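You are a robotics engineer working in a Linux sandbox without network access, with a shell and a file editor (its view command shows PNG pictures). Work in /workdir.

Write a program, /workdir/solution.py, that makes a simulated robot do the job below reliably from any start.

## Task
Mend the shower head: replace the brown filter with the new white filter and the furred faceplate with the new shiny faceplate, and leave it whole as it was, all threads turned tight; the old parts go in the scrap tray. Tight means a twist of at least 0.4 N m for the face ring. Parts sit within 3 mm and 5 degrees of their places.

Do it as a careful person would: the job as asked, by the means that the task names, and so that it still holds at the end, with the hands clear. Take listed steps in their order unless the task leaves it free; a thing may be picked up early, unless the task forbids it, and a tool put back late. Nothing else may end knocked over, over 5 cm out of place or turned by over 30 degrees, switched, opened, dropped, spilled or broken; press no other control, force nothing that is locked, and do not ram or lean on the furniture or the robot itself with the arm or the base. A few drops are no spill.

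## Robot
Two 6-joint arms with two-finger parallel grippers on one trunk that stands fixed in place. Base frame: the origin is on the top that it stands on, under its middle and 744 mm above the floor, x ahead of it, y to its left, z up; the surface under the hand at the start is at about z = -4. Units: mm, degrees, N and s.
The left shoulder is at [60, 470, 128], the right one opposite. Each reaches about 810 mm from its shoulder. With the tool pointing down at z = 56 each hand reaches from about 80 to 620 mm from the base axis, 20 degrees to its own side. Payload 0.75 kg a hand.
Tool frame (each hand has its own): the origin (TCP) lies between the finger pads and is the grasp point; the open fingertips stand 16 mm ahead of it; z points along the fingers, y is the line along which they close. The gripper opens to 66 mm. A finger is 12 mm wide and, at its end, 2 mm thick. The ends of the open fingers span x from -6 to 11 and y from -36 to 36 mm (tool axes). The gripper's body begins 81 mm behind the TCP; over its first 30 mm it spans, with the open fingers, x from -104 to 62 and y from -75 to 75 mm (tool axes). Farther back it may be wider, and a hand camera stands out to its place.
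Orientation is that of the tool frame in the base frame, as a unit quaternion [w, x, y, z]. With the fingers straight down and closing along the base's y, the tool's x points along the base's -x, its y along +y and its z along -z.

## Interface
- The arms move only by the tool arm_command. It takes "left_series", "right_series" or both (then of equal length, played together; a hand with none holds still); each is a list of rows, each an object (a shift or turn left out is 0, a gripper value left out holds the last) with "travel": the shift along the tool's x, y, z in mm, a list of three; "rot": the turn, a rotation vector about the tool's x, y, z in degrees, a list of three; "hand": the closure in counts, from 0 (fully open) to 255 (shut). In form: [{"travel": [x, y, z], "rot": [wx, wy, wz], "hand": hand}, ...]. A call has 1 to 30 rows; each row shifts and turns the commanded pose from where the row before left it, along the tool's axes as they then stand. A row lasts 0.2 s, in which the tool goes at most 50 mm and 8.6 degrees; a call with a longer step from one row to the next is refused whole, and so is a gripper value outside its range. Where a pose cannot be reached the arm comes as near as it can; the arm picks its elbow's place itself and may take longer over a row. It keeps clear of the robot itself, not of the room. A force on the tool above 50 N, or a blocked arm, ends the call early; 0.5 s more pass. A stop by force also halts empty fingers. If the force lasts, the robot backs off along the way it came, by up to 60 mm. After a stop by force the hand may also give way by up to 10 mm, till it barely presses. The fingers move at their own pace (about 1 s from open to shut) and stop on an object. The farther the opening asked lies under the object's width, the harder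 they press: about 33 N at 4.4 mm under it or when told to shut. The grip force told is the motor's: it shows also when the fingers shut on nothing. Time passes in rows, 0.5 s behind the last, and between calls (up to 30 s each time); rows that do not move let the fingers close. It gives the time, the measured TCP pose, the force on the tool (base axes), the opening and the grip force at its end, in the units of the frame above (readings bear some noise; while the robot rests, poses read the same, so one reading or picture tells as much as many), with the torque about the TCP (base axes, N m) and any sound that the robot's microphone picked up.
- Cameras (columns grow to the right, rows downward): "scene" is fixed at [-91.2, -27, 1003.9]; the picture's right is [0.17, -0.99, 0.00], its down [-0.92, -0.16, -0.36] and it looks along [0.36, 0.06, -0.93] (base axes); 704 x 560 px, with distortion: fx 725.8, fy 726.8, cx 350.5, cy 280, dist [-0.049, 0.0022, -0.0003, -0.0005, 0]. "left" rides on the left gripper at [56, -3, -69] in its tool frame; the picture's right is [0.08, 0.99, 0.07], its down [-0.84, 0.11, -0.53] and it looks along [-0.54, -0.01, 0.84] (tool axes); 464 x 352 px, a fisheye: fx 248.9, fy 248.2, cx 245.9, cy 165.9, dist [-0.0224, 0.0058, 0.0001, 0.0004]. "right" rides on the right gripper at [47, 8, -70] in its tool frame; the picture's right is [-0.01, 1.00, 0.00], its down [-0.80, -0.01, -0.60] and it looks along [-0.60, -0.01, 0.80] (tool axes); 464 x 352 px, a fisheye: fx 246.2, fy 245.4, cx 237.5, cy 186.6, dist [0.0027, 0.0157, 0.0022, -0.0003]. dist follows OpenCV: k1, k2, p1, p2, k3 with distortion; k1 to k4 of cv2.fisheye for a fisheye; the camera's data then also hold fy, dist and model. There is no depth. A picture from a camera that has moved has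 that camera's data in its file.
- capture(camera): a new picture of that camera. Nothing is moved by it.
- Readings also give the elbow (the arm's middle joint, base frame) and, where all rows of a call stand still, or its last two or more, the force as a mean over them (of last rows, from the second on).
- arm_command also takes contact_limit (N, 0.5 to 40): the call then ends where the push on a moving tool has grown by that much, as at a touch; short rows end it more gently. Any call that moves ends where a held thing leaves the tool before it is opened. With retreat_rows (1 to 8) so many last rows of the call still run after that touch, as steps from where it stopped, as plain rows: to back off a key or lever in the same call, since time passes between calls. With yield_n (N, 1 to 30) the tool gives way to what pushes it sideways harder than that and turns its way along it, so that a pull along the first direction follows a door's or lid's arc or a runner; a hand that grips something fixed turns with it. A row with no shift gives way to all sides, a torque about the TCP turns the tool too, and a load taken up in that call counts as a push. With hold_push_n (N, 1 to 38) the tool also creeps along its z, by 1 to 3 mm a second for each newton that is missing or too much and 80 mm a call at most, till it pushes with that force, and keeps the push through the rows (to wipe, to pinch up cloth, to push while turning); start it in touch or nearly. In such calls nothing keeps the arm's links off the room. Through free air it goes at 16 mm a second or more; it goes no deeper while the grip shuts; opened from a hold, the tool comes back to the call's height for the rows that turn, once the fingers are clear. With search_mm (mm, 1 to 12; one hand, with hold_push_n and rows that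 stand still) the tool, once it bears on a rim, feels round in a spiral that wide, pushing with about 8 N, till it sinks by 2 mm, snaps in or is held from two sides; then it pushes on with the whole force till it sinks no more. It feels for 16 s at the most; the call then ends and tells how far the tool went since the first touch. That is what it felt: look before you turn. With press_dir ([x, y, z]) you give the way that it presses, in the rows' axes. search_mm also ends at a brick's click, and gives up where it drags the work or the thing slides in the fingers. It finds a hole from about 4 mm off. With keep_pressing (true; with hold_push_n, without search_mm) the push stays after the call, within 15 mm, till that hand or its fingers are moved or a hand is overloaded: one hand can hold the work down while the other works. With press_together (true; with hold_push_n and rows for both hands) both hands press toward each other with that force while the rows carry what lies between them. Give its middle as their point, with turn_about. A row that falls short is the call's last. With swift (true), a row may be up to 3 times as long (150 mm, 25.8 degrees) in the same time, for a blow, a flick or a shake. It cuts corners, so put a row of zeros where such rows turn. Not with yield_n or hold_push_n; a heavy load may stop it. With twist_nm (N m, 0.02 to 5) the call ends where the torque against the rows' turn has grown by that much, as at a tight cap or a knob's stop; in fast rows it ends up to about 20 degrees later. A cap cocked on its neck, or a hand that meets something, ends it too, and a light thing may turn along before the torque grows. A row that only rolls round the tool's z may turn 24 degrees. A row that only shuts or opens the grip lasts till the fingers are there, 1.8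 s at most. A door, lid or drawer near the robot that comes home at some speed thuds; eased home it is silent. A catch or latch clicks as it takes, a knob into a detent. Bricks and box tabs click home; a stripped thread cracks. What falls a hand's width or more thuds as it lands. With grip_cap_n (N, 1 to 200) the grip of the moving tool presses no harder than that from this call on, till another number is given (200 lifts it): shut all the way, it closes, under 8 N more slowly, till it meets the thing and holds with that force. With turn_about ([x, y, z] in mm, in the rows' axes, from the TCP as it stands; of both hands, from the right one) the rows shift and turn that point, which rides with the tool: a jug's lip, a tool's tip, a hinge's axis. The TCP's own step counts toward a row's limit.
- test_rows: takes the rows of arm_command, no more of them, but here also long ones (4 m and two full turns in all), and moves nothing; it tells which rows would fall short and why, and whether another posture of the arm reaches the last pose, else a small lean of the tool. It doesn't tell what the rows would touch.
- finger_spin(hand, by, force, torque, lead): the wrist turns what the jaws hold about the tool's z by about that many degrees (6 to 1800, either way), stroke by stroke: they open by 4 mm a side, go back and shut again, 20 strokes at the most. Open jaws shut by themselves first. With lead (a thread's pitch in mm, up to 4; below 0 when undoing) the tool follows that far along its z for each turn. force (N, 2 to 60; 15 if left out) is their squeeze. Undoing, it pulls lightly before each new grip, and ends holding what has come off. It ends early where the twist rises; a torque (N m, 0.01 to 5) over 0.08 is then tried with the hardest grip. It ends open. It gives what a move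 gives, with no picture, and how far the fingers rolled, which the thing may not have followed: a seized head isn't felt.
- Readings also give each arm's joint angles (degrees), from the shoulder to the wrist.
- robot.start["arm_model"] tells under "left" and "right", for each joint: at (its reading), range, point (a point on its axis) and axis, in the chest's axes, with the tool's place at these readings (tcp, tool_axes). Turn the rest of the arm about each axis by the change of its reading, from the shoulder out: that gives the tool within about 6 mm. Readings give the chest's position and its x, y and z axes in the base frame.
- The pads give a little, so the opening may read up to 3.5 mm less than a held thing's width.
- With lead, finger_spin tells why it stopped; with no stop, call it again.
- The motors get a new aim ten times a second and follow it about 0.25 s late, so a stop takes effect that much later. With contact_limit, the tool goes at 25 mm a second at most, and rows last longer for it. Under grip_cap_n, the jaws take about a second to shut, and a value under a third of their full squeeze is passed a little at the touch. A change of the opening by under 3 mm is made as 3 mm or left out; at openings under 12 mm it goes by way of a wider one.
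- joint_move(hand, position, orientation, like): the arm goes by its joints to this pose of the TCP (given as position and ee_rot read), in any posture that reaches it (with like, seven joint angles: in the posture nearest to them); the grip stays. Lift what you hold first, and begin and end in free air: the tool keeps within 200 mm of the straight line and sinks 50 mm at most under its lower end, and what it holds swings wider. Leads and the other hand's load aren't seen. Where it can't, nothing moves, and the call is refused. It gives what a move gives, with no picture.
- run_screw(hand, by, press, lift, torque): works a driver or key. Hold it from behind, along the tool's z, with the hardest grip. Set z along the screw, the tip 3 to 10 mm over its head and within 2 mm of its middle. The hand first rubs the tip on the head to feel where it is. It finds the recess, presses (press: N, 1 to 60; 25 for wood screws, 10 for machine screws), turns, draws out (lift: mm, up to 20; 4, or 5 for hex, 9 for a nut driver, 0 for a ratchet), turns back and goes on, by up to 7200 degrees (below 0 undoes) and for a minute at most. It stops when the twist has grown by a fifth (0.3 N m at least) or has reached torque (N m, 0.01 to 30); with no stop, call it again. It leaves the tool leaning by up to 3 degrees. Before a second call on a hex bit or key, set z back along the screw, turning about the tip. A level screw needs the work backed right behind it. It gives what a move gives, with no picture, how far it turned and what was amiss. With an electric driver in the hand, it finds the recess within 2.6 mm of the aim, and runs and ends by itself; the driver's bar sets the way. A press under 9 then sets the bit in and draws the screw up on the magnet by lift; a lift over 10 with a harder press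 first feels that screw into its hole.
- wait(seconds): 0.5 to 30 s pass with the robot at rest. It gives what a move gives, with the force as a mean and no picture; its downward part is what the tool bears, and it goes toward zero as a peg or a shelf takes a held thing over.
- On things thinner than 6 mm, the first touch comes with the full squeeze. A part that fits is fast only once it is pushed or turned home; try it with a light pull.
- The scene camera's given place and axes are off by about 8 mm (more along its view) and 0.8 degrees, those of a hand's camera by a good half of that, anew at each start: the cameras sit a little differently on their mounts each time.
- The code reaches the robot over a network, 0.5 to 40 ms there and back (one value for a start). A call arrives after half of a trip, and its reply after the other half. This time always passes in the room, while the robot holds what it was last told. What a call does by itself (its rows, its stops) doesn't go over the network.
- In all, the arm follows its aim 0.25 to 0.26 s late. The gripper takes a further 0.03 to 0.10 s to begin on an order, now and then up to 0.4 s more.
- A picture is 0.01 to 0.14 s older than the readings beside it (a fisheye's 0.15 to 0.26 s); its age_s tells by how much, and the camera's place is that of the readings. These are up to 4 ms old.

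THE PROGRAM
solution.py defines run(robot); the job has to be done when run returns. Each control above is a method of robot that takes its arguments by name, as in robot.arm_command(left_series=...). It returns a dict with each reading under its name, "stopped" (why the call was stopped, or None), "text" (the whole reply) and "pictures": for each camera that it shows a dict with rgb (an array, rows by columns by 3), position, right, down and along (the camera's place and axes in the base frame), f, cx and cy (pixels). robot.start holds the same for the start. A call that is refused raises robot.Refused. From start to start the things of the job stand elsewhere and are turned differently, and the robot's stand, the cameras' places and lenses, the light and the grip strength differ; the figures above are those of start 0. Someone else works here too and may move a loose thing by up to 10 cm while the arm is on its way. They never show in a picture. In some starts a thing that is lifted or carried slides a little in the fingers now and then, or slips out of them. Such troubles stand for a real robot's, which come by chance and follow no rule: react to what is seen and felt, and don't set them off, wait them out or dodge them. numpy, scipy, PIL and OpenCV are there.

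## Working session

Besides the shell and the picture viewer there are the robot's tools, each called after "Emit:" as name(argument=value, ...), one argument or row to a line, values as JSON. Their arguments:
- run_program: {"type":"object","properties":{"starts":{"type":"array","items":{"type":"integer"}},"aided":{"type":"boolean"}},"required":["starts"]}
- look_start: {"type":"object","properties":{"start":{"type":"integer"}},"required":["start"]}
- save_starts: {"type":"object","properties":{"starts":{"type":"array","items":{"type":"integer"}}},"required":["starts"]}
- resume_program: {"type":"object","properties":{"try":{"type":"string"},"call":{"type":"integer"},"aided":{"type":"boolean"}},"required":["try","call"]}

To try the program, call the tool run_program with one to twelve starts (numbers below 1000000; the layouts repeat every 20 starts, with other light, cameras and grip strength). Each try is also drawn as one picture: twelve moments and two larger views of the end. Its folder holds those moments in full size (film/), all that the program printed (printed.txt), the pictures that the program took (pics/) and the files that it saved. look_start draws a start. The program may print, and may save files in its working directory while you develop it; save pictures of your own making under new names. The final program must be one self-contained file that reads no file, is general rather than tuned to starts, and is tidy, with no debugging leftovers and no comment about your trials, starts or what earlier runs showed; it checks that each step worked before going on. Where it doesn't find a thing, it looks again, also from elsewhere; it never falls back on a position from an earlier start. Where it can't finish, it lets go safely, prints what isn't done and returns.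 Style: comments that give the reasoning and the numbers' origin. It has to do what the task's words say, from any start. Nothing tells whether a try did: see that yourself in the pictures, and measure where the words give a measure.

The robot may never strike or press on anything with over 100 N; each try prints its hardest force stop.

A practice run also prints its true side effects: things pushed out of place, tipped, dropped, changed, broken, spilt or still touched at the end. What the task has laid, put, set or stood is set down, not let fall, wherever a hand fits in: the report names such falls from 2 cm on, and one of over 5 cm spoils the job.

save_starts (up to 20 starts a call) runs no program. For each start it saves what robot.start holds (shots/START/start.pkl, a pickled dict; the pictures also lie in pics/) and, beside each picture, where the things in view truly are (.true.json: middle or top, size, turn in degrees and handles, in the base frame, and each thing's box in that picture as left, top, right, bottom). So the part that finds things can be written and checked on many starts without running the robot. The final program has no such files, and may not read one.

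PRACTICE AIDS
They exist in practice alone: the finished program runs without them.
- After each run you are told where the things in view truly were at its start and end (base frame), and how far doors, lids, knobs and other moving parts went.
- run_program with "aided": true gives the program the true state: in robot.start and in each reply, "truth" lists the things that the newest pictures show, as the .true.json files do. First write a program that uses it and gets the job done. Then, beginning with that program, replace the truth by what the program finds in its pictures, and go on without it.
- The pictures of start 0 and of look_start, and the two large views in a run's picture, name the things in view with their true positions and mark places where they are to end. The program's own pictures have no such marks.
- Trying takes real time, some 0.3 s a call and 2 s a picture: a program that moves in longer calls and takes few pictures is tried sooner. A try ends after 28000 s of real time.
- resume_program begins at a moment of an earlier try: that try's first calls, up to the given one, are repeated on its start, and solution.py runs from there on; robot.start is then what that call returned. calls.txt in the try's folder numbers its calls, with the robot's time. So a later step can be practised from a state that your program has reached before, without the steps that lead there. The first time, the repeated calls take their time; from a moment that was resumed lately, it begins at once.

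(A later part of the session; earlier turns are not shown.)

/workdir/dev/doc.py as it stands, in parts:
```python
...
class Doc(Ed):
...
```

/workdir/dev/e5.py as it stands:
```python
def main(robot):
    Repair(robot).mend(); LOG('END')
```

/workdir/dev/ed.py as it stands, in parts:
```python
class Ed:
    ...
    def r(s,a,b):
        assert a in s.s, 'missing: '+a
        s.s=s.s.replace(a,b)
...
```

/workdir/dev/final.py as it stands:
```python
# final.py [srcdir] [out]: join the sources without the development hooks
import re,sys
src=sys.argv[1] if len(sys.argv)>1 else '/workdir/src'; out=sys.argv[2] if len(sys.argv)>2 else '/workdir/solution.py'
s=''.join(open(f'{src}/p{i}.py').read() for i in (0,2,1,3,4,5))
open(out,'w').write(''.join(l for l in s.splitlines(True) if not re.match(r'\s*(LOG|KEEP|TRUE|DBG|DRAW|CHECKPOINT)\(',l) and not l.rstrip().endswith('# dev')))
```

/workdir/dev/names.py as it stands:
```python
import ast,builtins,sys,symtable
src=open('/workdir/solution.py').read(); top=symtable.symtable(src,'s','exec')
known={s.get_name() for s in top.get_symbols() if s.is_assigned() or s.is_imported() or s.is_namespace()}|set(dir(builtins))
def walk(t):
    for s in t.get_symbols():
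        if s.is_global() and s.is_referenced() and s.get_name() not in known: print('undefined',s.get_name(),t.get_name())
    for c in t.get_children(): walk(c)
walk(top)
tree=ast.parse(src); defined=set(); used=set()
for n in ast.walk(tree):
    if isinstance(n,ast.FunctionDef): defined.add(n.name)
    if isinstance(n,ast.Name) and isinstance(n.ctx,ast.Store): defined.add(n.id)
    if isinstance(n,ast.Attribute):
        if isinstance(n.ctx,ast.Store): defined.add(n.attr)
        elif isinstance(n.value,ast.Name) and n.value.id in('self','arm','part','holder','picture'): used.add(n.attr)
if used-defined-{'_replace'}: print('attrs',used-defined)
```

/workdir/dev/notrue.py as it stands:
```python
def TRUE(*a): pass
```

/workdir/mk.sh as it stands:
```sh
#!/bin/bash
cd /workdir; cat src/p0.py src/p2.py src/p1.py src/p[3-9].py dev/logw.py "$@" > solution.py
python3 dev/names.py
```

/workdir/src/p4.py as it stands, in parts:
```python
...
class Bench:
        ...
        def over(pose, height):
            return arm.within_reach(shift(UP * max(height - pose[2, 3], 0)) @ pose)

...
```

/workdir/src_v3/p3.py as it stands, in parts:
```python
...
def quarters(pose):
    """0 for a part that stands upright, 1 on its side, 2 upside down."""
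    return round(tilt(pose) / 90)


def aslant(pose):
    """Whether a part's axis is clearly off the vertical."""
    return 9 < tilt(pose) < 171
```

```bash
cd /workdir && python3 - <<'EOF'
import sys; sys.path.insert(0,'dev')
from doc import Doc
with Doc('src/p4.py') as e:
    e.r('''                # A slant can also gain its share just by hiding some of the outline, so it has to fit as many points.
                if aslant(guess) and (deep or not aslant(seen.pose) or seen.count < best.count):
                    continue
''','''                if aslant(guess) and (deep or not aslant(seen.pose)):
                    continue
''')
    e.r('''        for pose, _, doubt in guesses[:2]:
''','''        # Only a flat part stays leaning; a long one falls over.
        for pose, _, doubt in [] if part.long else guesses[:2]:
''')
    e.r('''        long_and_lying = quarters(part.pose) == 1 and part.shape.height > 2 * part.radius
''','''        long_and_lying = part.long and quarters(part.pose) == 1
''')
with Doc('src/p3.py') as e:
    e.r('''        self.radius = max(drum.radius for drum in drums)
''','''        self.radius = max(drum.radius for drum in drums)
        self.long = shape.height > 2 * self.radius
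''')
EOF
grep -n "^281 \|^222 " runs/051_start1/log.txt | head; grep -h "recognised white filter" runs/0[456]*/log.txt | grep -E "\[[0-9.]+ +[0-9.]+" | grep -v " 0 0$" | cut -c1-140
time OMP_NUM_THREADS=1 OPENBLAS_NUM_THREADS=1 timeout 550 python3 dev/rectest.py 2>&1 | cut -c1-260
```

```text
77:222 recognised brown filter [0. 0. 0. 0. 0.] 0 0
102:281 recognised white filter [0. 0. 0. 0. 0.] 0 0
21 recognised white filter [0.2 0.16] 0.82 [ 254.62 -162.02 8.64]
265 recognised white filter [0.72 0.53] 0.28 [ 278.67 -129.58 12.93]
21 recognised white filter [0.14 0.15] 0.84 [ 254.31 -162.08 8.37]
42 recognised white filter [0.14 0.13] 0.84 [ 254.36 -162.36 8.63]
21 recognised white filter [0.18 0.15] 0.89 [ 254.57 -162.1 7.18]
21 recognised white filter [0.13 0.16] 0.92 [ 254.72 -162.49 7.12]
269 recognised white filter [0.86 0. 0. 0. 0. ] 50 (array([ 302., -114., 23.]), 0)
250 recognised white filter [0.88 0. 0. 0. 0. ] 51 (array([ 263., -179., 14.]), 0)
287 recognised white filter [0.85 0. 0. 0. 0. ] 50 (array([ 180., -213., 14.]), 0)
200 recognised white filter [0.85 0. 0. 0. 0. ] 50 (array([ 226., -262., 17.]), 0)
236 recognised white filter [0.14 0. 0.24 0.23 0.62] 34 (array([ 258., -288., 4.]), 88)
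236 recognised white filter [0.14 0.07 0.25 0.23 0.62] 35 (array([ 258., -288., 5.]), 89)
240 recognised white filter [0.12 0.14 0.34 0.33 0.92] 55 (array([ 255., -287., 4.]), 89)
245 recognised white filter [0.15 0.12 0.37 0.35 0.7 ] 42 (array([ 257., -291., 5.]), 89)
245 recognised white filter [0. 0. 0.19 0.29 0.9 ] 54 (array([ 257., -291., 6.]), 95)
306 recognised white filter [0.85 0. 0. 0. 0. ] 50 (array([100., -97., 16.]), 0)
266 recognised white filter [0.07 0. 0.26 0.82] 36 (array([ 309., -212., 11.]), 88)
266 recognised white filter [0. 0. 0.24 0.73] 32 (array([ 308., -212., 11.]), 89)
266 recognised white filter [0. 0.14 0.26 0.82] 36 (array([ 309., -212., 11.]), 89)
270 recognised white filter [0. 0.13 0.28 0.78] 47 (array([ 306., -211., 9.]), 89)
270 recognised white filter [0.21 0.22 0.3 0.58] 35 (array([ 306., -211., 9.]), 87)
313 recognised white filter [0.74 0.53 0.86 0.88] 43 (array([ 173., -283., 20.]), 0)
208 recognised white filter [0.73 0.5 0.92] 36 (array([ 227., -261., 18.]), 21)
212 recognised white filter [0.73 0.56 1. ] 39 (array([ 220., -261., 18.]), 22)
246 recognised white filter [0.74 0.53 1. ] 38 (array([ 321., -406., 20.]), 22)
64 recognised white filter [0.72 0.6 0.87 0.85] 42 (array([218., -39., 20.]), 0)
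78
051_start1 222 brown filter 90 3 [(0, ['0 recognised brown filter [0. 0. 0.] 0 0'])]
real	2m20.355s
user	4m31.896s
sys	0m1.794s
```

```bash
cd /workdir && ./mk.sh dev/notrue.py dev/e5.py
```

```text
undefined STATE restore
undefined START Fake
```

Emit:
run_program(
  starts=[202,205,117,112,108,103],
  aided=true,
)

```text
start 202: the program ran to its end; ended at 882 s after 416 calls; force stops 0; side effects: none; picture: runs/065_start202/film.png
truly, at the start (base frame, mm): white filter middle [226.0, -263.0, 18.0], turned 164.0 degrees; shiny faceplate middle [170.0, -346.0, 2.0], turned 48.0 degrees; face ring middle [223.0, -14.0, 81.0], turned -87.0 degrees; furred faceplate middle [223.0, -14.0, 91.0], turned -87.0 degrees; scrap top [75.0, 242.0, -4.0], turned -102.0 degrees; leaflet middle [428.0, -42.0, 124.0], turned -99.0 degrees; shower head body middle [223.0, -14.0, 41.0], turned -87.0 degrees
truly, at the end (base frame, mm): shiny faceplate middle [223.0, -14.0, 91.0], turned 66.0 degrees; face ring middle [223.0, -14.0, 81.0], turned 139.0 degrees; brown filter middle [67.0, 203.0, 22.0], turned -101.0 degrees; furred faceplate middle [83.0, 276.0, 6.0], turned -95.0 degrees; scrap top [75.0, 239.0, -4.0], turned -102.0 degrees; scrap tray middle [75.0, 239.0, 6.0], turned -102.0 degrees; leaflet middle [428.0, -42.0, 124.0], turned -99.0 degrees; shower head body middle [223.0, -14.0, 41.0], turned -90.0 degrees
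The white filter sits 0.9 mm from its place.
The face ring took a twist of 0.76 N m.
The shower head is mended.

start 205: the program ran to its end; ended at 1035 s after 467 calls; force stops 0; side effects: none; picture: runs/065_start205/film.png
truly, at the start (base frame, mm): white filter middle [258.0, -190.0, 25.0], turned -99.0 degrees; shiny faceplate middle [118.0, -45.0, 7.0], turned 39.0 degrees; face ring middle [217.0, -36.0, 93.0], turned -85.0 degrees; furred faceplate middle [217.0, -36.0, 104.0], turned -85.0 degrees; scrap top [190.0, 259.0, 1.0], turned -128.0 degrees; shower head body middle [217.0, -36.0, 49.0], turned -85.0 degrees; leaflet middle [472.0, 68.0, 137.0], turned -74.0 degrees; scrap tray middle [190.0, 259.0, 11.0], turned -128.0 degrees
truly, at the end (base frame, mm): shiny faceplate middle [217.0, -36.0, 104.0], turned -8.0 degrees; face ring middle [217.0, -36.0, 93.0], turned 31.0 degrees; brown filter middle [170.0, 229.0, 29.0], turned -76.0 degrees; furred faceplate middle [214.0, 286.0, 11.0], turned -131.0 degrees; scrap top [190.0, 258.0, 1.0], turned -128.0 degrees; scrap tray middle [190.0, 258.0, 11.0], turned -128.0 degrees; leaflet middle [472.0, 68.0, 137.0], turned -74.0 degrees; shower head body middle [217.0, -36.0, 49.0], turned -88.0 degrees
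The white filter sits 1.1 mm from its place.
The face ring took a twist of 0.88 N m.
The shower head is mended.

start 117: the program ran to its end; ended at 882 s after 434 calls; force stops 0; side effects: none; picture: runs/065_start117/film.png
truly, at the start (base frame, mm): white filter middle [219.0, -38.0, 21.0], turned -130.0 degrees; shiny faceplate middle [221.0, -259.0, 5.0], turned 69.0 degrees; face ring middle [298.0, 6.0, 83.0], turned -79.0 degrees; furred faceplate middle [298.0, 6.0, 93.0], turned -79.0 degrees; scrap top [147.0, 144.0, 0.0], turned -92.0 degrees; shower head body middle [298.0, 6.0, 44.0], turned -79.0 degrees; leaflet middle [513.0, 190.0, 139.0], turned -82.0 degrees; scrap tray middle [147.0, 144.0, 9.0], turned -92.0 degrees
truly, at the end (base frame, mm): shiny faceplate middle [297.0, 7.0, 93.0], turned 76.0 degrees; face ring middle [298.0, 6.0, 83.0], turned 121.0 degrees; brown filter middle [147.0, 106.0, 25.0], turned -85.0 degrees; furred faceplate middle [150.0, 178.0, 9.0], turned -87.0 degrees; scrap top [147.0, 143.0, 0.0], turned -92.0 degrees; leaflet middle [513.0, 190.0, 139.0], turned -82.0 degrees; scrap tray middle [147.0, 143.0, 9.0], turned -92.0 degrees; shower head body middle [298.0, 6.0, 44.0], turned -82.0 degrees
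The white filter sits 0.7 mm from its place.
The face ring took a twist of 0.76 N m.
The shower head is mended.

start 112: the program ran to its end; ended at 943 s after 448 calls; force stops 0; side effects: none; picture: runs/065_start112/film.png
truly, at the start (base frame, mm): white filter middle [277.0, -127.0, 16.0], turned -29.0 degrees; shiny faceplate middle [238.0, -248.0, 0.0], turned -174.0 degrees; face ring middle [275.0, -17.0, 78.0], turned -88.0 degrees; furred faceplate middle [275.0, -17.0, 89.0], turned -88.0 degrees; scrap top [212.0, 156.0, -6.0], turned -42.0 degrees; shower head body middle [275.0, -17.0, 39.0], turned -88.0 degrees; leaflet middle [503.0, -134.0, 122.0], turned -94.0 degrees; scrap tray middle [212.0, 156.0, 4.0], turned -42.0 degrees
truly, at the end (base frame, mm): shiny faceplate middle [275.0, -18.0, 89.0], turned -166.0 degrees; face ring middle [275.0, -17.0, 78.0], turned -2.0 degrees; brown filter middle [238.0, 133.0, 20.0], turned -31.0 degrees; furred faceplate middle [186.0, 179.0, 4.0], turned -65.0 degrees; scrap top [213.0, 155.0, -6.0], turned -42.0 degrees; scrap tray middle [213.0, 155.0, 4.0], turned -42.0 degrees; leaflet middle [503.0, -134.0, 122.0], turned -94.0 degrees; shower head body middle [275.0, -17.0, 39.0], turned -91.0 degrees
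The white filter sits 0.8 mm from its place.
The face ring took a twist of 0.80 N m.
The shower head is mended.

start 108: the program ran to its end; ended at 938 s after 442 calls; force stops 0; side effects: none; picture: runs/065_start108/film.png
truly, at the start (base frame, mm): white filter middle [96.0, 6.0, 22.0], turned -99.0 degrees; shiny faceplate middle [108.0, -262.0, 5.0], turned 129.0 degrees; face ring middle [241.0, -11.0, 88.0], turned -103.0 degrees; furred faceplate middle [241.0, -11.0, 100.0], turned -103.0 degrees; scrap top [269.0, 243.0, -2.0], turned -136.0 degrees; leaflet middle [496.0, -155.0, 120.0], turned -93.0 degrees; shower head body middle [241.0, -11.0, 46.0], turned -103.0 degrees; scrap tray middle [269.0, 243.0, 8.0], turned -136.0 degrees
truly, at the end (base frame, mm): white filter middle [241.0, -10.0, 76.0], turned -40.0 degrees; shiny faceplate middle [241.0, -11.0, 100.0], turned 112.0 degrees; face ring middle [241.0, -11.0, 88.0], turned -96.0 degrees; brown filter middle [245.0, 222.0, 26.0], turned -85.0 degrees; furred faceplate middle [294.0, 268.0, 8.0], turned -11.0 degrees; scrap top [269.0, 243.0, -2.0], turned -136.0 degrees; scrap tray middle [269.0, 243.0, 8.0], turned -136.0 degrees; leaflet middle [496.0, -155.0, 120.0], turned -93.0 degrees; shower head body middle [241.0, -11.0, 46.0], turned -106.0 degrees
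The white filter sits 1.1 mm from its place.
The face ring took a twist of 0.77 N m.
The shower head is mended.

start 103: the program ran to its end; ended at 945 s after 441 calls; force stops 0; side effects: none; picture: runs/065_start103/film.png
truly, at the start (base frame, mm): white filter middle [233.0, -112.0, 28.0], turned -14.0 degrees; shiny faceplate middle [208.0, -194.0, 10.0], turned -124.0 degrees; face ring middle [322.0, 56.0, 94.0], turned -98.0 degrees; furred faceplate middle [322.0, 56.0, 106.0], turned -98.0 degrees; scrap top [213.0, 215.0, 4.0], turned -126.0 degrees; shower head body middle [322.0, 56.0, 52.0], turned -98.0 degrees; leaflet middle [514.0, -50.0, 130.0], turned -93.0 degrees; scrap tray middle [213.0, 215.0, 14.0], turned -126.0 degrees
truly, at the end (base frame, mm): shiny faceplate middle [322.0, 57.0, 106.0], turned -133.0 degrees; face ring middle [322.0, 56.0, 94.0], turned 155.0 degrees; brown filter middle [192.0, 182.0, 32.0], turned -82.0 degrees; furred faceplate middle [233.0, 241.0, 14.0], turned -161.0 degrees; scrap top [214.0, 214.0, 4.0], turned -126.0 degrees; scrap tray middle [214.0, 214.0, 14.0], turned -126.0 degrees; shower head body middle [322.0, 56.0, 52.0], turned -101.0 degrees; leaflet middle [514.0, -50.0, 130.0], turned -93.0 degrees
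The white filter sits 0.7 mm from its place.
The face ring took a twist of 0.72 N m.
The shower head is mended.
```

```bash
cd /workdir; grep -H " way \|TROUBLE\|unseen\| settle\| ! " runs/065_*/log.txt | grep -v "torque grew" | cut -c1-200
```

```text
runs/065_start117/log.txt:101 settle 11 [ 0.72 -0.93 0.02 0.15 -0.01 0.14]
runs/065_start117/log.txt:329 settle 13 [-0.2 -0.73 0.87 -0.94 -0.18 0.54]
runs/065_start205/log.txt:185 unseen brown filter 0.55
```

```bash
cd /workdir && python3 dev/final.py; awk 'length>120' solution.py; python3 dev/names.py; python3 -c "import solution"; grep -n "LOG\|KEEP\|TRUE\|STEPS\|# dev\|DBG\|DRAW" solution.py; wc -l solution.py; cp solution.py dev/solution_v4.py; rm -rf src_v4; cp -r src src_v4; md5sum solution.py
```

```text
2022 solution.py
4b6f70ae16d46a6343da92f5d73e3f1b  solution.py
```

Emit:
run_program(
  starts=[300,301,302,303,304,305,306,307,308,309],
)

```text
start 300: the program ran to its end; ended at 1032 s after 475 calls; force stops 0; side effects: none; picture: runs/066_start300/film.png
truly, at the start (base frame, mm): white filter middle [301.0, -115.0, 22.0], turned -47.0 degrees; shiny faceplate middle [103.0, -8.0, 6.0], turned 15.0 degrees; face ring middle [278.0, 55.0, 85.0], turned -96.0 degrees; furred faceplate middle [278.0, 55.0, 96.0], turned -96.0 degrees; scrap top [134.0, 196.0, 0.0], turned -113.0 degrees; leaflet middle [515.0, -61.0, 124.0], turned -92.0 degrees; shower head body middle [278.0, 55.0, 45.0], turned -96.0 degrees; scrap tray middle [134.0, 196.0, 10.0], turned -113.0 degrees
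truly, at the end (base frame, mm): shiny faceplate middle [278.0, 55.0, 96.0], turned -15.0 degrees; face ring middle [278.0, 55.0, 85.0], turned 10.0 degrees; brown filter middle [117.0, 163.0, 26.0], turned -100.0 degrees; furred faceplate middle [147.0, 228.0, 10.0], turned -143.0 degrees; scrap top [134.0, 195.0, 0.0], turned -113.0 degrees; scrap tray middle [134.0, 195.0, 10.0], turned -113.0 degrees; shower head body middle [278.0, 55.0, 45.0], turned -99.0 degrees; leaflet middle [515.0, -61.0, 124.0], turned -92.0 degrees
The white filter sits 0.6 mm from its place.
The face ring took a twist of 0.73 N m.
The shower head is mended.

start 301: the program ran to its end; ended at 1063 s after 486 calls; force stops 0; side effects: none; picture: runs/066_start301/film.png
truly, at the start (base frame, mm): white filter middle [258.0, -183.0, 16.0], turned -73.0 degrees; shiny faceplate middle [276.0, -79.0, 0.0], turned 134.0 degrees; face ring middle [183.0, -72.0, 76.0], turned -86.0 degrees; furred faceplate middle [183.0, -72.0, 86.0], turned -86.0 degrees; scrap top [216.0, 146.0, -5.0], turned -90.0 degrees; leaflet middle [435.0, -48.0, 123.0], turned -90.0 degrees; shower head body middle [183.0, -72.0, 38.0], turned -86.0 degrees; scrap tray middle [216.0, 146.0, 6.0], turned -90.0 degrees
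truly, at the end (base frame, mm): shiny faceplate middle [183.0, -72.0, 86.0], turned -158.0 degrees; face ring middle [183.0, -72.0, 76.0], turned -128.0 degrees; brown filter middle [214.0, 111.0, 20.0], turned -79.0 degrees; furred faceplate middle [214.0, 184.0, 4.0], turned -78.0 degrees; scrap top [216.0, 146.0, -5.0], turned -90.0 degrees; scrap tray middle [216.0, 146.0, 6.0], turned -90.0 degrees; shower head body middle [183.0, -72.0, 38.0], turned -89.0 degrees; leaflet middle [435.0, -48.0, 123.0], turned -90.0 degrees
Could not scrap the brown filter: the brown filter has left the fingers
The white filter sits 0.6 mm from its place.
The face ring took a twist of 0.77 N m.
The shower head is mended.

start 302: the program ran to its end; ended at 832 s after 404 calls; force stops 0; side effects: none; picture: runs/066_start302/film.png
truly, at the start (base frame, mm): white filter middle [226.0, -263.0, 18.0], turned 164.0 degrees; shiny faceplate middle [170.0, -346.0, 2.0], turned 48.0 degrees; face ring middle [223.0, -14.0, 81.0], turned -87.0 degrees; furred faceplate middle [223.0, -14.0, 91.0], turned -87.0 degrees; scrap top [75.0, 242.0, -4.0], turned -102.0 degrees; shower head body middle [223.0, -14.0, 41.0], turned -87.0 degrees; leaflet middle [428.0, -42.0, 124.0], turned -99.0 degrees; scrap tray middle [75.0, 242.0, 6.0], turned -102.0 degrees
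truly, at the end (base frame, mm): shiny faceplate middle [223.0, -14.0, 91.0], turned 66.0 degrees; face ring middle [223.0, -14.0, 81.0], turned 139.0 degrees; brown filter middle [68.0, 203.0, 22.0], turned -99.0 degrees; furred faceplate middle [84.0, 279.0, 6.0], turned -95.0 degrees; scrap top [75.0, 241.0, -4.0], turned -102.0 degrees; scrap tray middle [75.0, 241.0, 6.0], turned -102.0 degrees; leaflet middle [428.0, -42.0, 124.0], turned -99.0 degrees; shower head body middle [223.0, -14.0, 41.0], turned -90.0 degrees
The white filter sits 1.3 mm from its place.
The face ring took a twist of 0.76 N m.
The shower head is mended.

start 303: the program ran to its end; ended at 953 s after 450 calls; force stops 0; side effects: none; picture: runs/066_start303/film.png
truly, at the start (base frame, mm): white filter middle [233.0, -112.0, 28.0], turned -14.0 degrees; shiny faceplate middle [208.0, -194.0, 10.0], turned -124.0 degrees; face ring middle [322.0, 56.0, 94.0], turned -98.0 degrees; furred faceplate middle [322.0, 56.0, 106.0], turned -98.0 degrees; scrap top [213.0, 215.0, 4.0], turned -126.0 degrees; shower head body middle [322.0, 56.0, 52.0], turned -98.0 degrees; leaflet middle [514.0, -50.0, 130.0], turned -93.0 degrees; scrap tray middle [213.0, 215.0, 14.0], turned -126.0 degrees
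truly, at the end (base frame, mm): shiny faceplate middle [322.0, 56.0, 106.0], turned -136.0 degrees; face ring middle [322.0, 56.0, 94.0], turned 150.0 degrees; brown filter middle [193.0, 183.0, 32.0], turned -81.0 degrees; furred faceplate middle [235.0, 241.0, 14.0], turned -164.0 degrees; scrap top [213.0, 215.0, 4.0], turned -126.0 degrees; scrap tray middle [213.0, 215.0, 14.0], turned -126.0 degrees; shower head body middle [322.0, 56.0, 52.0], turned -101.0 degrees; leaflet middle [514.0, -50.0, 130.0], turned -93.0 degrees
The white filter sits 1.2 mm from its place.
The face ring took a twist of 0.73 N m.
The shower head is mended.

start 304: the program ran to its end; ended at 1046 s after 502 calls; force stops 0; side effects: none; picture: runs/066_start304/film.png
truly, at the start (base frame, mm): white filter middle [326.0, -212.0, 17.0], turned -136.0 degrees; shiny faceplate middle [241.0, 31.0, 1.0], turned 150.0 degrees; face ring middle [348.0, 50.0, 80.0], turned -87.0 degrees; furred faceplate middle [348.0, 50.0, 91.0], turned -87.0 degrees; scrap top [228.0, 256.0, -4.0], turned -70.0 degrees; shower head body middle [348.0, 50.0, 40.0], turned -87.0 degrees; scrap tray middle [228.0, 256.0, 6.0], turned -70.0 degrees; leaflet middle [583.0, 70.0, 134.0], turned -88.0 degrees
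truly, at the end (base frame, mm): shiny faceplate middle [348.0, 50.0, 91.0], turned 121.0 degrees; face ring middle [348.0, 50.0, 80.0], turned 113.0 degrees; brown filter middle [244.0, 221.0, 22.0], turned -49.0 degrees; furred faceplate middle [217.0, 292.0, 5.0], turned -98.0 degrees; scrap top [229.0, 256.0, -4.0], turned -70.0 degrees; scrap tray middle [229.0, 256.0, 6.0], turned -70.0 degrees; shower head body middle [348.0, 50.0, 40.0], turned -90.0 degrees
Could not scrap the brown filter: the brown filter has left the fingers
The white filter sits 1.2 mm from its place.
The face ring took a twist of 0.76 N m.
The shower head is mended.

start 305: the program ran to its end; ended at 1035 s after 481 calls; force stops 0; side effects: none; picture: runs/066_start305/film.png
truly, at the start (base frame, mm): white filter middle [258.0, -190.0, 25.0], turned -99.0 degrees; shiny faceplate middle [118.0, -45.0, 7.0], turned 39.0 degrees; face ring middle [217.0, -36.0, 93.0], turned -85.0 degrees; furred faceplate middle [217.0, -36.0, 104.0], turned -85.0 degrees; scrap top [190.0, 259.0, 1.0], turned -128.0 degrees; leaflet middle [472.0, 68.0, 137.0], turned -74.0 degrees; shower head body middle [217.0, -36.0, 49.0], turned -85.0 degrees; scrap tray middle [190.0, 259.0, 11.0], turned -128.0 degrees
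truly, at the end (base frame, mm): shiny faceplate middle [217.0, -36.0, 104.0], turned -1.0 degrees; face ring middle [217.0, -36.0, 93.0], turned 36.0 degrees; brown filter middle [171.0, 228.0, 29.0], turned -76.0 degrees; furred faceplate middle [214.0, 285.0, 11.0], turned -111.0 degrees; scrap tray middle [190.0, 258.0, 11.0], turned -128.0 degrees; leaflet middle [472.0, 68.0, 137.0], turned -74.0 degrees; shower head body middle [217.0, -36.0, 49.0], turned -88.0 degrees
The white filter sits 0.8 mm from its place.
The face ring took a twist of 0.74 N m.
The shower head is mended.

start 306: the program ran to its end; ended at 1006 s after 470 calls; force stops 0; side effects: none; picture: runs/066_start306/film.png
truly, at the start (base frame, mm): white filter middle [187.0, -263.0, 19.0], turned 57.0 degrees; shiny faceplate middle [190.0, 55.0, 2.0], turned 179.0 degrees; face ring middle [310.0, 56.0, 81.0], turned -98.0 degrees; furred faceplate middle [310.0, 56.0, 91.0], turned -98.0 degrees; scrap top [270.0, 304.0, -3.0], turned -97.0 degrees; leaflet middle [476.0, -71.0, 128.0], turned -91.0 degrees; shower head body middle [310.0, 56.0, 41.0], turned -98.0 degrees; scrap tray middle [270.0, 304.0, 6.0], turned -97.0 degrees
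truly, at the end (base frame, mm): shiny faceplate middle [310.0, 56.0, 91.0], turned 160.0 degrees; face ring middle [310.0, 56.0, 81.0], turned 175.0 degrees; brown filter middle [266.0, 267.0, 23.0], turned -59.0 degrees; furred faceplate middle [275.0, 339.0, 6.0], turned -128.0 degrees; scrap top [271.0, 303.0, -3.0], turned -97.0 degrees; scrap tray middle [271.0, 303.0, 6.0], turned -97.0 degrees; shower head body middle [310.0, 56.0, 41.0], turned -101.0 degrees; leaflet middle [476.0, -71.0, 128.0], turned -91.0 degrees
The white filter sits 0.9 mm from its place.
The face ring took a twist of 0.81 N m.
The shower head is mended.

start 307: the program ran to its end; ended at 963 s after 452 calls; force stops 0; side effects: none; picture: runs/066_start307/film.png
truly, at the start (base frame, mm): white filter middle [170.0, -283.0, 22.0], turned -7.0 degrees; shiny faceplate middle [125.0, -9.0, 6.0], turned 65.0 degrees; face ring middle [222.0, -30.0, 85.0], turned -96.0 degrees; furred faceplate middle [222.0, -30.0, 96.0], turned -96.0 degrees; scrap top [139.0, 192.0, 1.0], turned -115.0 degrees; leaflet middle [425.0, -73.0, 134.0], turned -86.0 degrees; shower head body middle [222.0, -30.0, 45.0], turned -96.0 degrees; scrap tray middle [139.0, 192.0, 11.0], turned -115.0 degrees
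truly, at the end (base frame, mm): white filter middle [221.0, -30.0, 74.0], turned 4.0 degrees; shiny faceplate middle [222.0, -30.0, 96.0], turned 109.0 degrees; face ring middle [222.0, -30.0, 85.0], turned -136.0 degrees; brown filter middle [126.0, 158.0, 27.0], turned -98.0 degrees; furred faceplate middle [156.0, 220.0, 10.0], turned -139.0 degrees; scrap top [140.0, 191.0, 1.0], turned -115.0 degrees; scrap tray middle [140.0, 191.0, 11.0], turned -115.0 degrees; leaflet middle [425.0, -73.0, 134.0], turned -86.0 degrees; shower head body middle [222.0, -30.0, 45.0], turned -99.0 degrees
Could not fit the white filter: the white filter is not where it was
The white filter sits 1.3 mm from its place.
The face ring took a twist of 0.74 N m.
The shower head is mended.

start 308: the program ran to its end; ended at 961 s after 452 calls; force stops 0; side effects: none; picture: runs/066_start308/film.png
truly, at the start (base frame, mm): white filter middle [96.0, 6.0, 22.0], turned -99.0 degrees; shiny faceplate middle [108.0, -262.0, 5.0], turned 129.0 degrees; face ring middle [241.0, -11.0, 88.0], turned -103.0 degrees; furred faceplate middle [241.0, -11.0, 100.0], turned -103.0 degrees; scrap top [269.0, 243.0, -2.0], turned -136.0 degrees; leaflet middle [496.0, -155.0, 120.0], turned -93.0 degrees; shower head body middle [241.0, -11.0, 46.0], turned -103.0 degrees; scrap tray middle [269.0, 243.0, 8.0], turned -136.0 degrees
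truly, at the end (base frame, mm): white filter middle [241.0, -10.0, 76.0], turned -41.0 degrees; shiny faceplate middle [241.0, -11.0, 100.0], turned 113.0 degrees; face ring middle [241.0, -11.0, 88.0], turned -100.0 degrees; brown filter middle [246.0, 221.0, 26.0], turned -85.0 degrees; furred faceplate middle [293.0, 268.0, 8.0], turned -11.0 degrees; scrap top [269.0, 243.0, -2.0], turned -136.0 degrees; scrap tray middle [269.0, 243.0, 8.0], turned -136.0 degrees; leaflet middle [496.0, -155.0, 120.0], turned -93.0 degrees; shower head body middle [241.0, -11.0, 46.0], turned -106.0 degrees
The white filter sits 0.8 mm from its place.
The face ring took a twist of 0.84 N m.
The shower head is mended.

start 309: the program ran to its end; ended at 919 s after 431 calls; force stops 0; side effects: none; picture: runs/066_start309/film.png
truly, at the start (base frame, mm): white filter middle [300.0, -112.0, 28.0], turned 27.0 degrees; shiny faceplate middle [334.0, -219.0, 10.0], turned 86.0 degrees; face ring middle [292.0, 12.0, 97.0], turned -88.0 degrees; furred faceplate middle [292.0, 12.0, 109.0], turned -88.0 degrees; scrap top [184.0, 282.0, 4.0], turned -67.0 degrees; shower head body middle [292.0, 12.0, 53.0], turned -88.0 degrees; leaflet middle [502.0, 122.0, 128.0], turned -103.0 degrees; scrap tray middle [184.0, 282.0, 14.0], turned -67.0 degrees
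truly, at the end (base frame, mm): shiny faceplate middle [292.0, 12.0, 109.0], turned 104.0 degrees; face ring middle [292.0, 12.0, 98.0], turned -12.0 degrees; brown filter middle [201.0, 245.0, 32.0], turned -71.0 degrees; furred faceplate middle [169.0, 320.0, 14.0], turned -85.0 degrees; scrap top [184.0, 282.0, 4.0], turned -67.0 degrees; scrap tray middle [184.0, 282.0, 14.0], turned -67.0 degrees; leaflet middle [502.0, 122.0, 128.0], turned -103.0 degrees; shower head body middle [292.0, 12.0, 53.0], turned -91.0 degrees
The white filter sits 1.3 mm from its place.
The face ring took a twist of 0.75 N m.
The shower head is mended.
```

View /workdir/runs/066_start304/film.png

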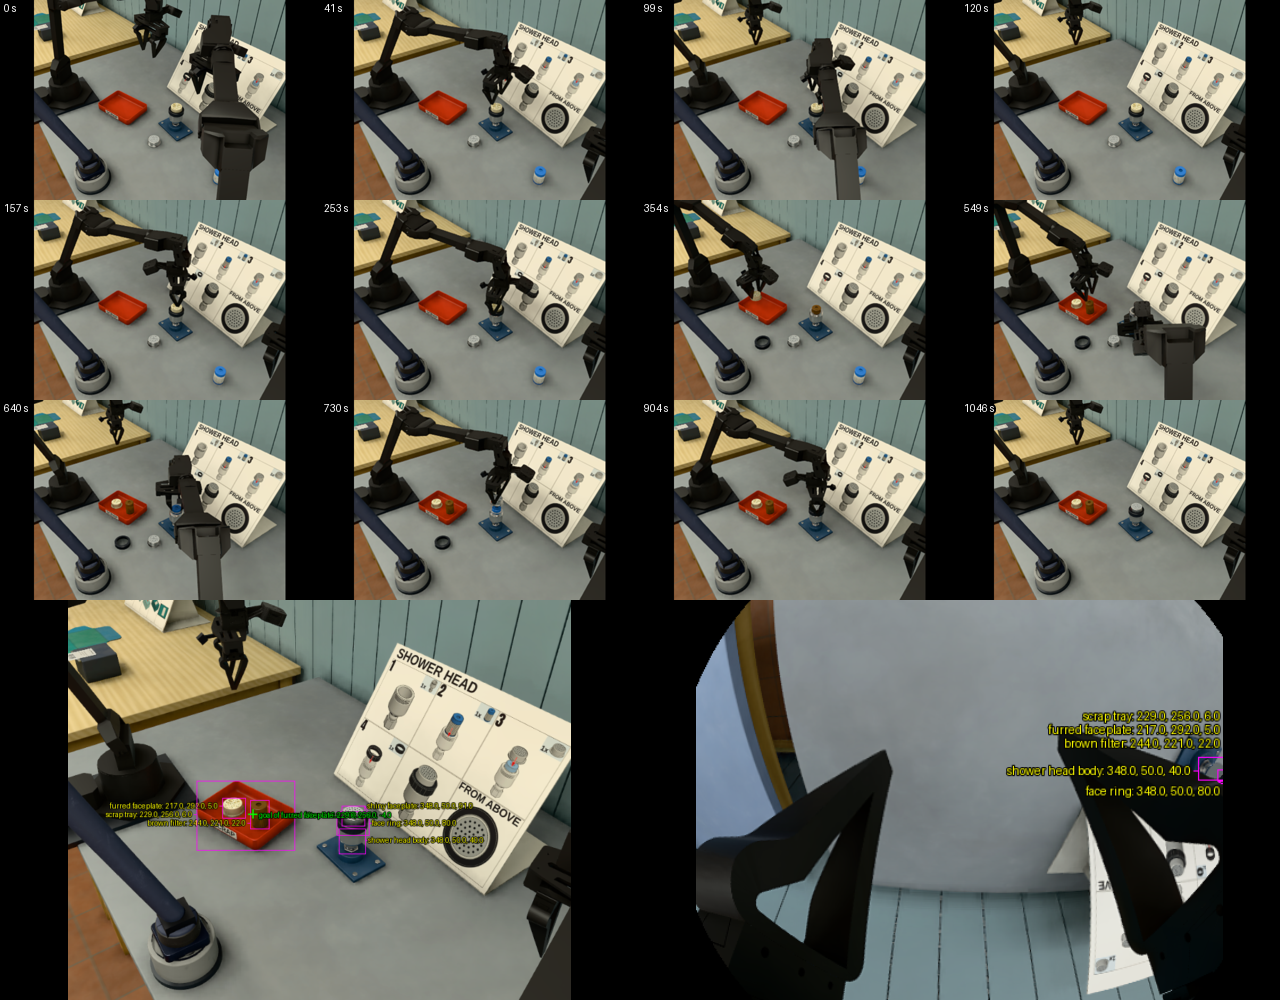

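```bash
cd /workdir && ls runs/066_start304 && ls runs/066_start304/pics | grep png | tr '\n' ' '; echo; ls runs/066_start301/pics | grep png | tr '\n' ' '; echo; sed -n 185,215p runs/066_start304/calls.txt | cut -c1-200
```

```text
calls.txt
film
film.png
pics
printed.txt
solution.py
000_left.png 000_right.png 000_scene.png 006_left.png 007_right.png 008_scene.png 010_left.png 013_left.png 015_left.png 017_left.png 020_left.png 024_left.png 026_left.png 030_left.png 033_left.png 037_left.png 042_right.png 044_right.png 047_right.png 049_right.png 053_right.png 056_right.png 060_right.png 063_right.png 067_right.png 070_scene.png 071_scene.png 072_scene.png 074_left.png 077_scene.png 080_right.png 084_scene.png 087_left.png 093_left.png 095_left.png 097_left.png 114_left.png 137_left.png 144_left.png 152_left.png 160_left.png 166_left.png 168_left.png 176_left.png 179_left.png 181_left.png 184_left.png 191_left.png 192_left.png 195_left.png 196_left.png 204_left.png 210_right.png 221_left.png 223_left.png 225_left.png 252_left.png 257_right.png 269_left.png 271_left.png 273_left.png 297_left.png 298_left.png 300_left.png 301_left.png 309_left.png 319_left.png 321_scene.png 324_right.png 328_right.png 330_right.png 332_right.png 340_right.png 342_right.png 344_right.png 370_right.png 374_left.png 391_left.png 393_left.png 395_scene.png 398_left.png 401_left.png 403_left.png 405_left.png 414_left.png 417_left.png 419_left.png 428_left.png 431_left.png 433_left.png 435_left.png 437_left.png 445_left.png 447_left.png 449_left.png 467_left.png 485_left.png 505_left.png 525_left.png 540_left.png 552_left.png 
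000_left.png 000_right.png 000_scene.png 006_left.png 007_right.png 008_scene.png 010_right.png 013_right.png 015_right.png 017_right.png 020_right.png 024_right.png 027_right.png 031_right.png 034_right.png 038_right.png 043_left.png 045_left.png 048_left.png 050_left.png 054_left.png 057_left.png 061_left.png 063_left.png 067_left.png 070_scene.png 071_scene.png 072_scene.png 074_left.png 077_scene.png 080_right.png 084_scene.png 087_right.png 093_right.png 095_right.png 097_right.png 111_right.png 127_right.png 136_right.png 145_right.png 152_right.png 157_right.png 160_right.png 168_right.png 174_left.png 176_left.png 178_left.png 186_left.png 187_left.png 189_left.png 190_left.png 199_left.png 205_right.png 216_left.png 218_left.png 220_left.png 248_right.png 251_right.png 261_left.png 263_left.png 265_left.png 283_left.png 284_left.png 286_left.png 287_left.png 296_left.png 305_right.png 308_scene.png 311_right.png 315_right.png 320_right.png 322_right.png 324_right.png 332_right.png 334_right.png 336_right.png 356_right.png 358_right.png 375_right.png 377_right.png 379_scene.png 382_right.png 387_left.png 389_left.png 391_left.png 404_left.png 406_left.png 408_left.png 422_left.png 428_right.png 430_right.png 432_right.png 434_right.png 441_right.png 443_right.png 445_right.png 461_right.png 476_right.png 493_right.png 509_right.png 522_right.png 536_right.png 
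185 403.8 s capture
186 405.2 s arm_command
187 405.2 s capture
188 407.5 s arm_command
189 407.5 s capture
190 409.3 s arm_command
191 410.4 s arm_command
192 411.6 s arm_command
193 414.9 s arm_command
194 416.6 s arm_command
195 417.9 s arm_command
196 419.2 s arm_command
197 420.5 s arm_command
198 421.8 s arm_command
199 423.6 s arm_command
200 425.1 s wait
201 425.8 s joint_move
202 427.3 s wait
203 428.0 s joint_move
204 429.5 s arm_command
205 432.6 s arm_command
206 434.0 s arm_command
207 438.5 s arm_command
208 440.2 s arm_command
209 442.1 s arm_command
210 445.7 s arm_command
211 451.6 s arm_command
212 456.2 s arm_command
213 457.5 s arm_command
214 457.5 s capture
215 462.4 s arm_command
```

```bash
cd /workdir && python3 -c "
import cv2,numpy as np
rows=[]
for d,fs in (('304',['225_left','252_left','273_left']),('301',['220_left','248_right','265_left'])):
    rows.append(np.hstack([cv2.imread('runs/066_start%s/pics/%s.png'%(d,f)) for f in fs]))
cv2.imwrite('v/m.png',np.vstack(rows))
"; grep -n "wait" runs/066_start301/calls.txt | head -3; awk '$1>=180 && $1<=205' runs/066_start301/calls.txt | tr '\n' ';'; echo; for d in runs/065_start*; do echo $d; grep -E " pull |closed brown" $d/log.txt | cut -c1-110; done
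```

```text
196:196 436.6 s wait
198:198 438.9 s wait
180 413.6 s capture;181 415.0 s arm_command;182 415.1 s capture;183 417.6 s arm_command;184 417.6 s capture;185 418.8 s arm_command;186 420.6 s arm_command;187 421.7 s arm_command;188 422.9 s arm_command;189 426.2 s arm_command;190 428.0 s arm_command;191 429.3 s arm_command;192 430.6 s arm_command;193 432.0 s arm_command;194 433.3 s arm_command;195 435.0 s arm_command;196 436.6 s wait;197 437.3 s joint_move;198 438.9 s wait;199 439.6 s joint_move;200 441.2 s arm_command;201 444.3 s arm_command;202 445.7 s arm_command;203 451.4 s arm_command;204 453.0 s arm_command;205 454.9 s arm_command;
runs/065_start103
167 pull plan 8.20
191 closed brown filter -1.58
192 pull 8 [-0.63 0.84 0.5 ] -10.66 [ 0.8 0.46 -0.11]
193 pull 16 [-1.02 2.19 3.16] -14.94 [0.41 0.86 0.18]
194 pull 24 [-1.19 2.35 9.19] -15.39 [0.41 0.86 0.18]
195 pull 32 [-1.38 2.4 15.91] -14.98 [0.41 0.86 0.18]
196 pull 40 [-1.29 2.04 22.02] -14.96 [0.41 0.86 0.18]
197 pull 48 [-1.4 2.29 28.44] -16.19 [0.41 0.86 0.18]
198 pull 56 [-1.32 1.83 37.91] -12.54 [0.39 0.88 0.2 ]
runs/065_start108
172 pull plan 11.76
194 closed brown filter -1.39
195 pull 8 [-0.4 1.22 0.88] -4.50 [-1.52 0.13 -1.04]
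196 pull 16 [-0.45 1.9 5.57] -4.52 [-1.52 0.22 -1.04]
197 pull 24 [-0.8 1.98 11.05] -5.48 [-1.52 0.22 -1.04]
198 pull 32 [-0.96 2.26 16.74] -5.13 [-1.52 0.22 -1.04]
199 pull 40 [-0.71 2.43 24.23] -5.12 [-1.62 0.22 -1.04]
200 pull 48 [-0.57 1.99 31.23] -5.49 [-1.62 0.22 -1.04]
201 pull 56 [-0.74 1.87 37.31] -5.42 [-1.62 0.22 -1.04]
runs/065_start112
173 pull plan 26.20
200 closed brown filter -1.56
201 pull 8 [-0.68 0.33 0.8 ] -6.02 [-2.91 1.92 -1.87]
202 pull 16 [-0.59 0.03 5.69] -6.40 [-2.91 1.91 -1.88]
203 pull 24 [-0.5 -0.47 12.09] -6.81 [-2.9 1.92 -1.86]
204 pull 32 [-0.81 -0.66 19. ] -6.63 [-2.91 1.91 -1.88]
205 pull 40 [-0.82 -0.46 26.31] -6.42 [-2.89 1.92 -1.86]
206 pull 48 [-0.73 -0.65 35.34] -6.30 [-2.89 1.92 -1.86]
runs/065_start117
161 pull plan 20.57
182 closed brown filter -1.37
183 pull 8 [-0.66 1.86 -2.82] -7.48 [-6.99 -1.57 -1.43]
184 pull 16 [-1.19 2.68 -2.28] -14.35 [-6.99 -1.16 -1.33]
185 pull 24 [-0.83 3.2 -1.94] -20.23 [-6.87 -0.97 -1.43]
186 pull 32 [-1.15 4.33 0.7 ] -23.11 [-6.87 -0.97 -1.43]
187 pull 40 [-1.64 5.15 7.73] -20.56 [-6.87 -0.97 -1.43]
188 pull 48 [-1.97 5.05 15.39] -15.57 [-6.87 -0.97 -1.43]
189 pull 56 [-2. 5.25 22.75] -15.42 [-6.87 -0.97 -1.43]
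190 pull 64 [-1.76 5.24 29.35] -15.08 [-6.87 -0.97 -1.43]
runs/065_start202
153 pull plan 11.91
177 closed brown filter -1.75
178 pull 8 [-0.6 2.73 -1.93] -6.23 [ 1.07 0.05 -0.23]
179 pull 16 [-0.76 3.1 0.74] -7.77 [ 1.17 0.25 -0.43]
180 pull 24 [-0.9 3.16 5.09] -8.24 [ 1.03 0.34 -0.44]
181 pull 32 [-0.94 3.21 10.45] -7.94 [ 1.03 0.34 -0.44]
182 pull 40 [-1.39 3.26 16.84] -8.47 [ 1.06 0.36 -0.42]
183 pull 48 [-1.32 3.39 24.92] -8.19 [ 0.96 0.46 -0.42]
184 pull 56 [-0.87 2.39 37.75] -5.38 [ 0.96 0.46 -0.52]
runs/065_start205
180 pull plan 8.27
202 closed brown filter -1.80
203 pull 8 [-0.71 1.82 -0.65] -5.86 [-1.98 1.17 -0.45]
204 pull 16 [-0.89 2.09 3.07] -6.84 [-1.97 1.16 -0.45]
205 pull 24 [-0.86 1.75 9. ] -6.89 [-1.97 1.16 -0.45]
206 pull 32 [-0.93 1.71 16.02] -6.90 [-2.06 1.35 -0.75]
207 pull 40 [-0.79 1.55 23.54] -6.56 [-2.07 1.36 -0.75]
208 pull 48 [-1.05 1.29 31.55] -6.66 [-2.07 1.36 -0.75]
209 pull 56 [-0.92 0.93 39.66] -3.93 [-2.07 1.36 -0.75]
```

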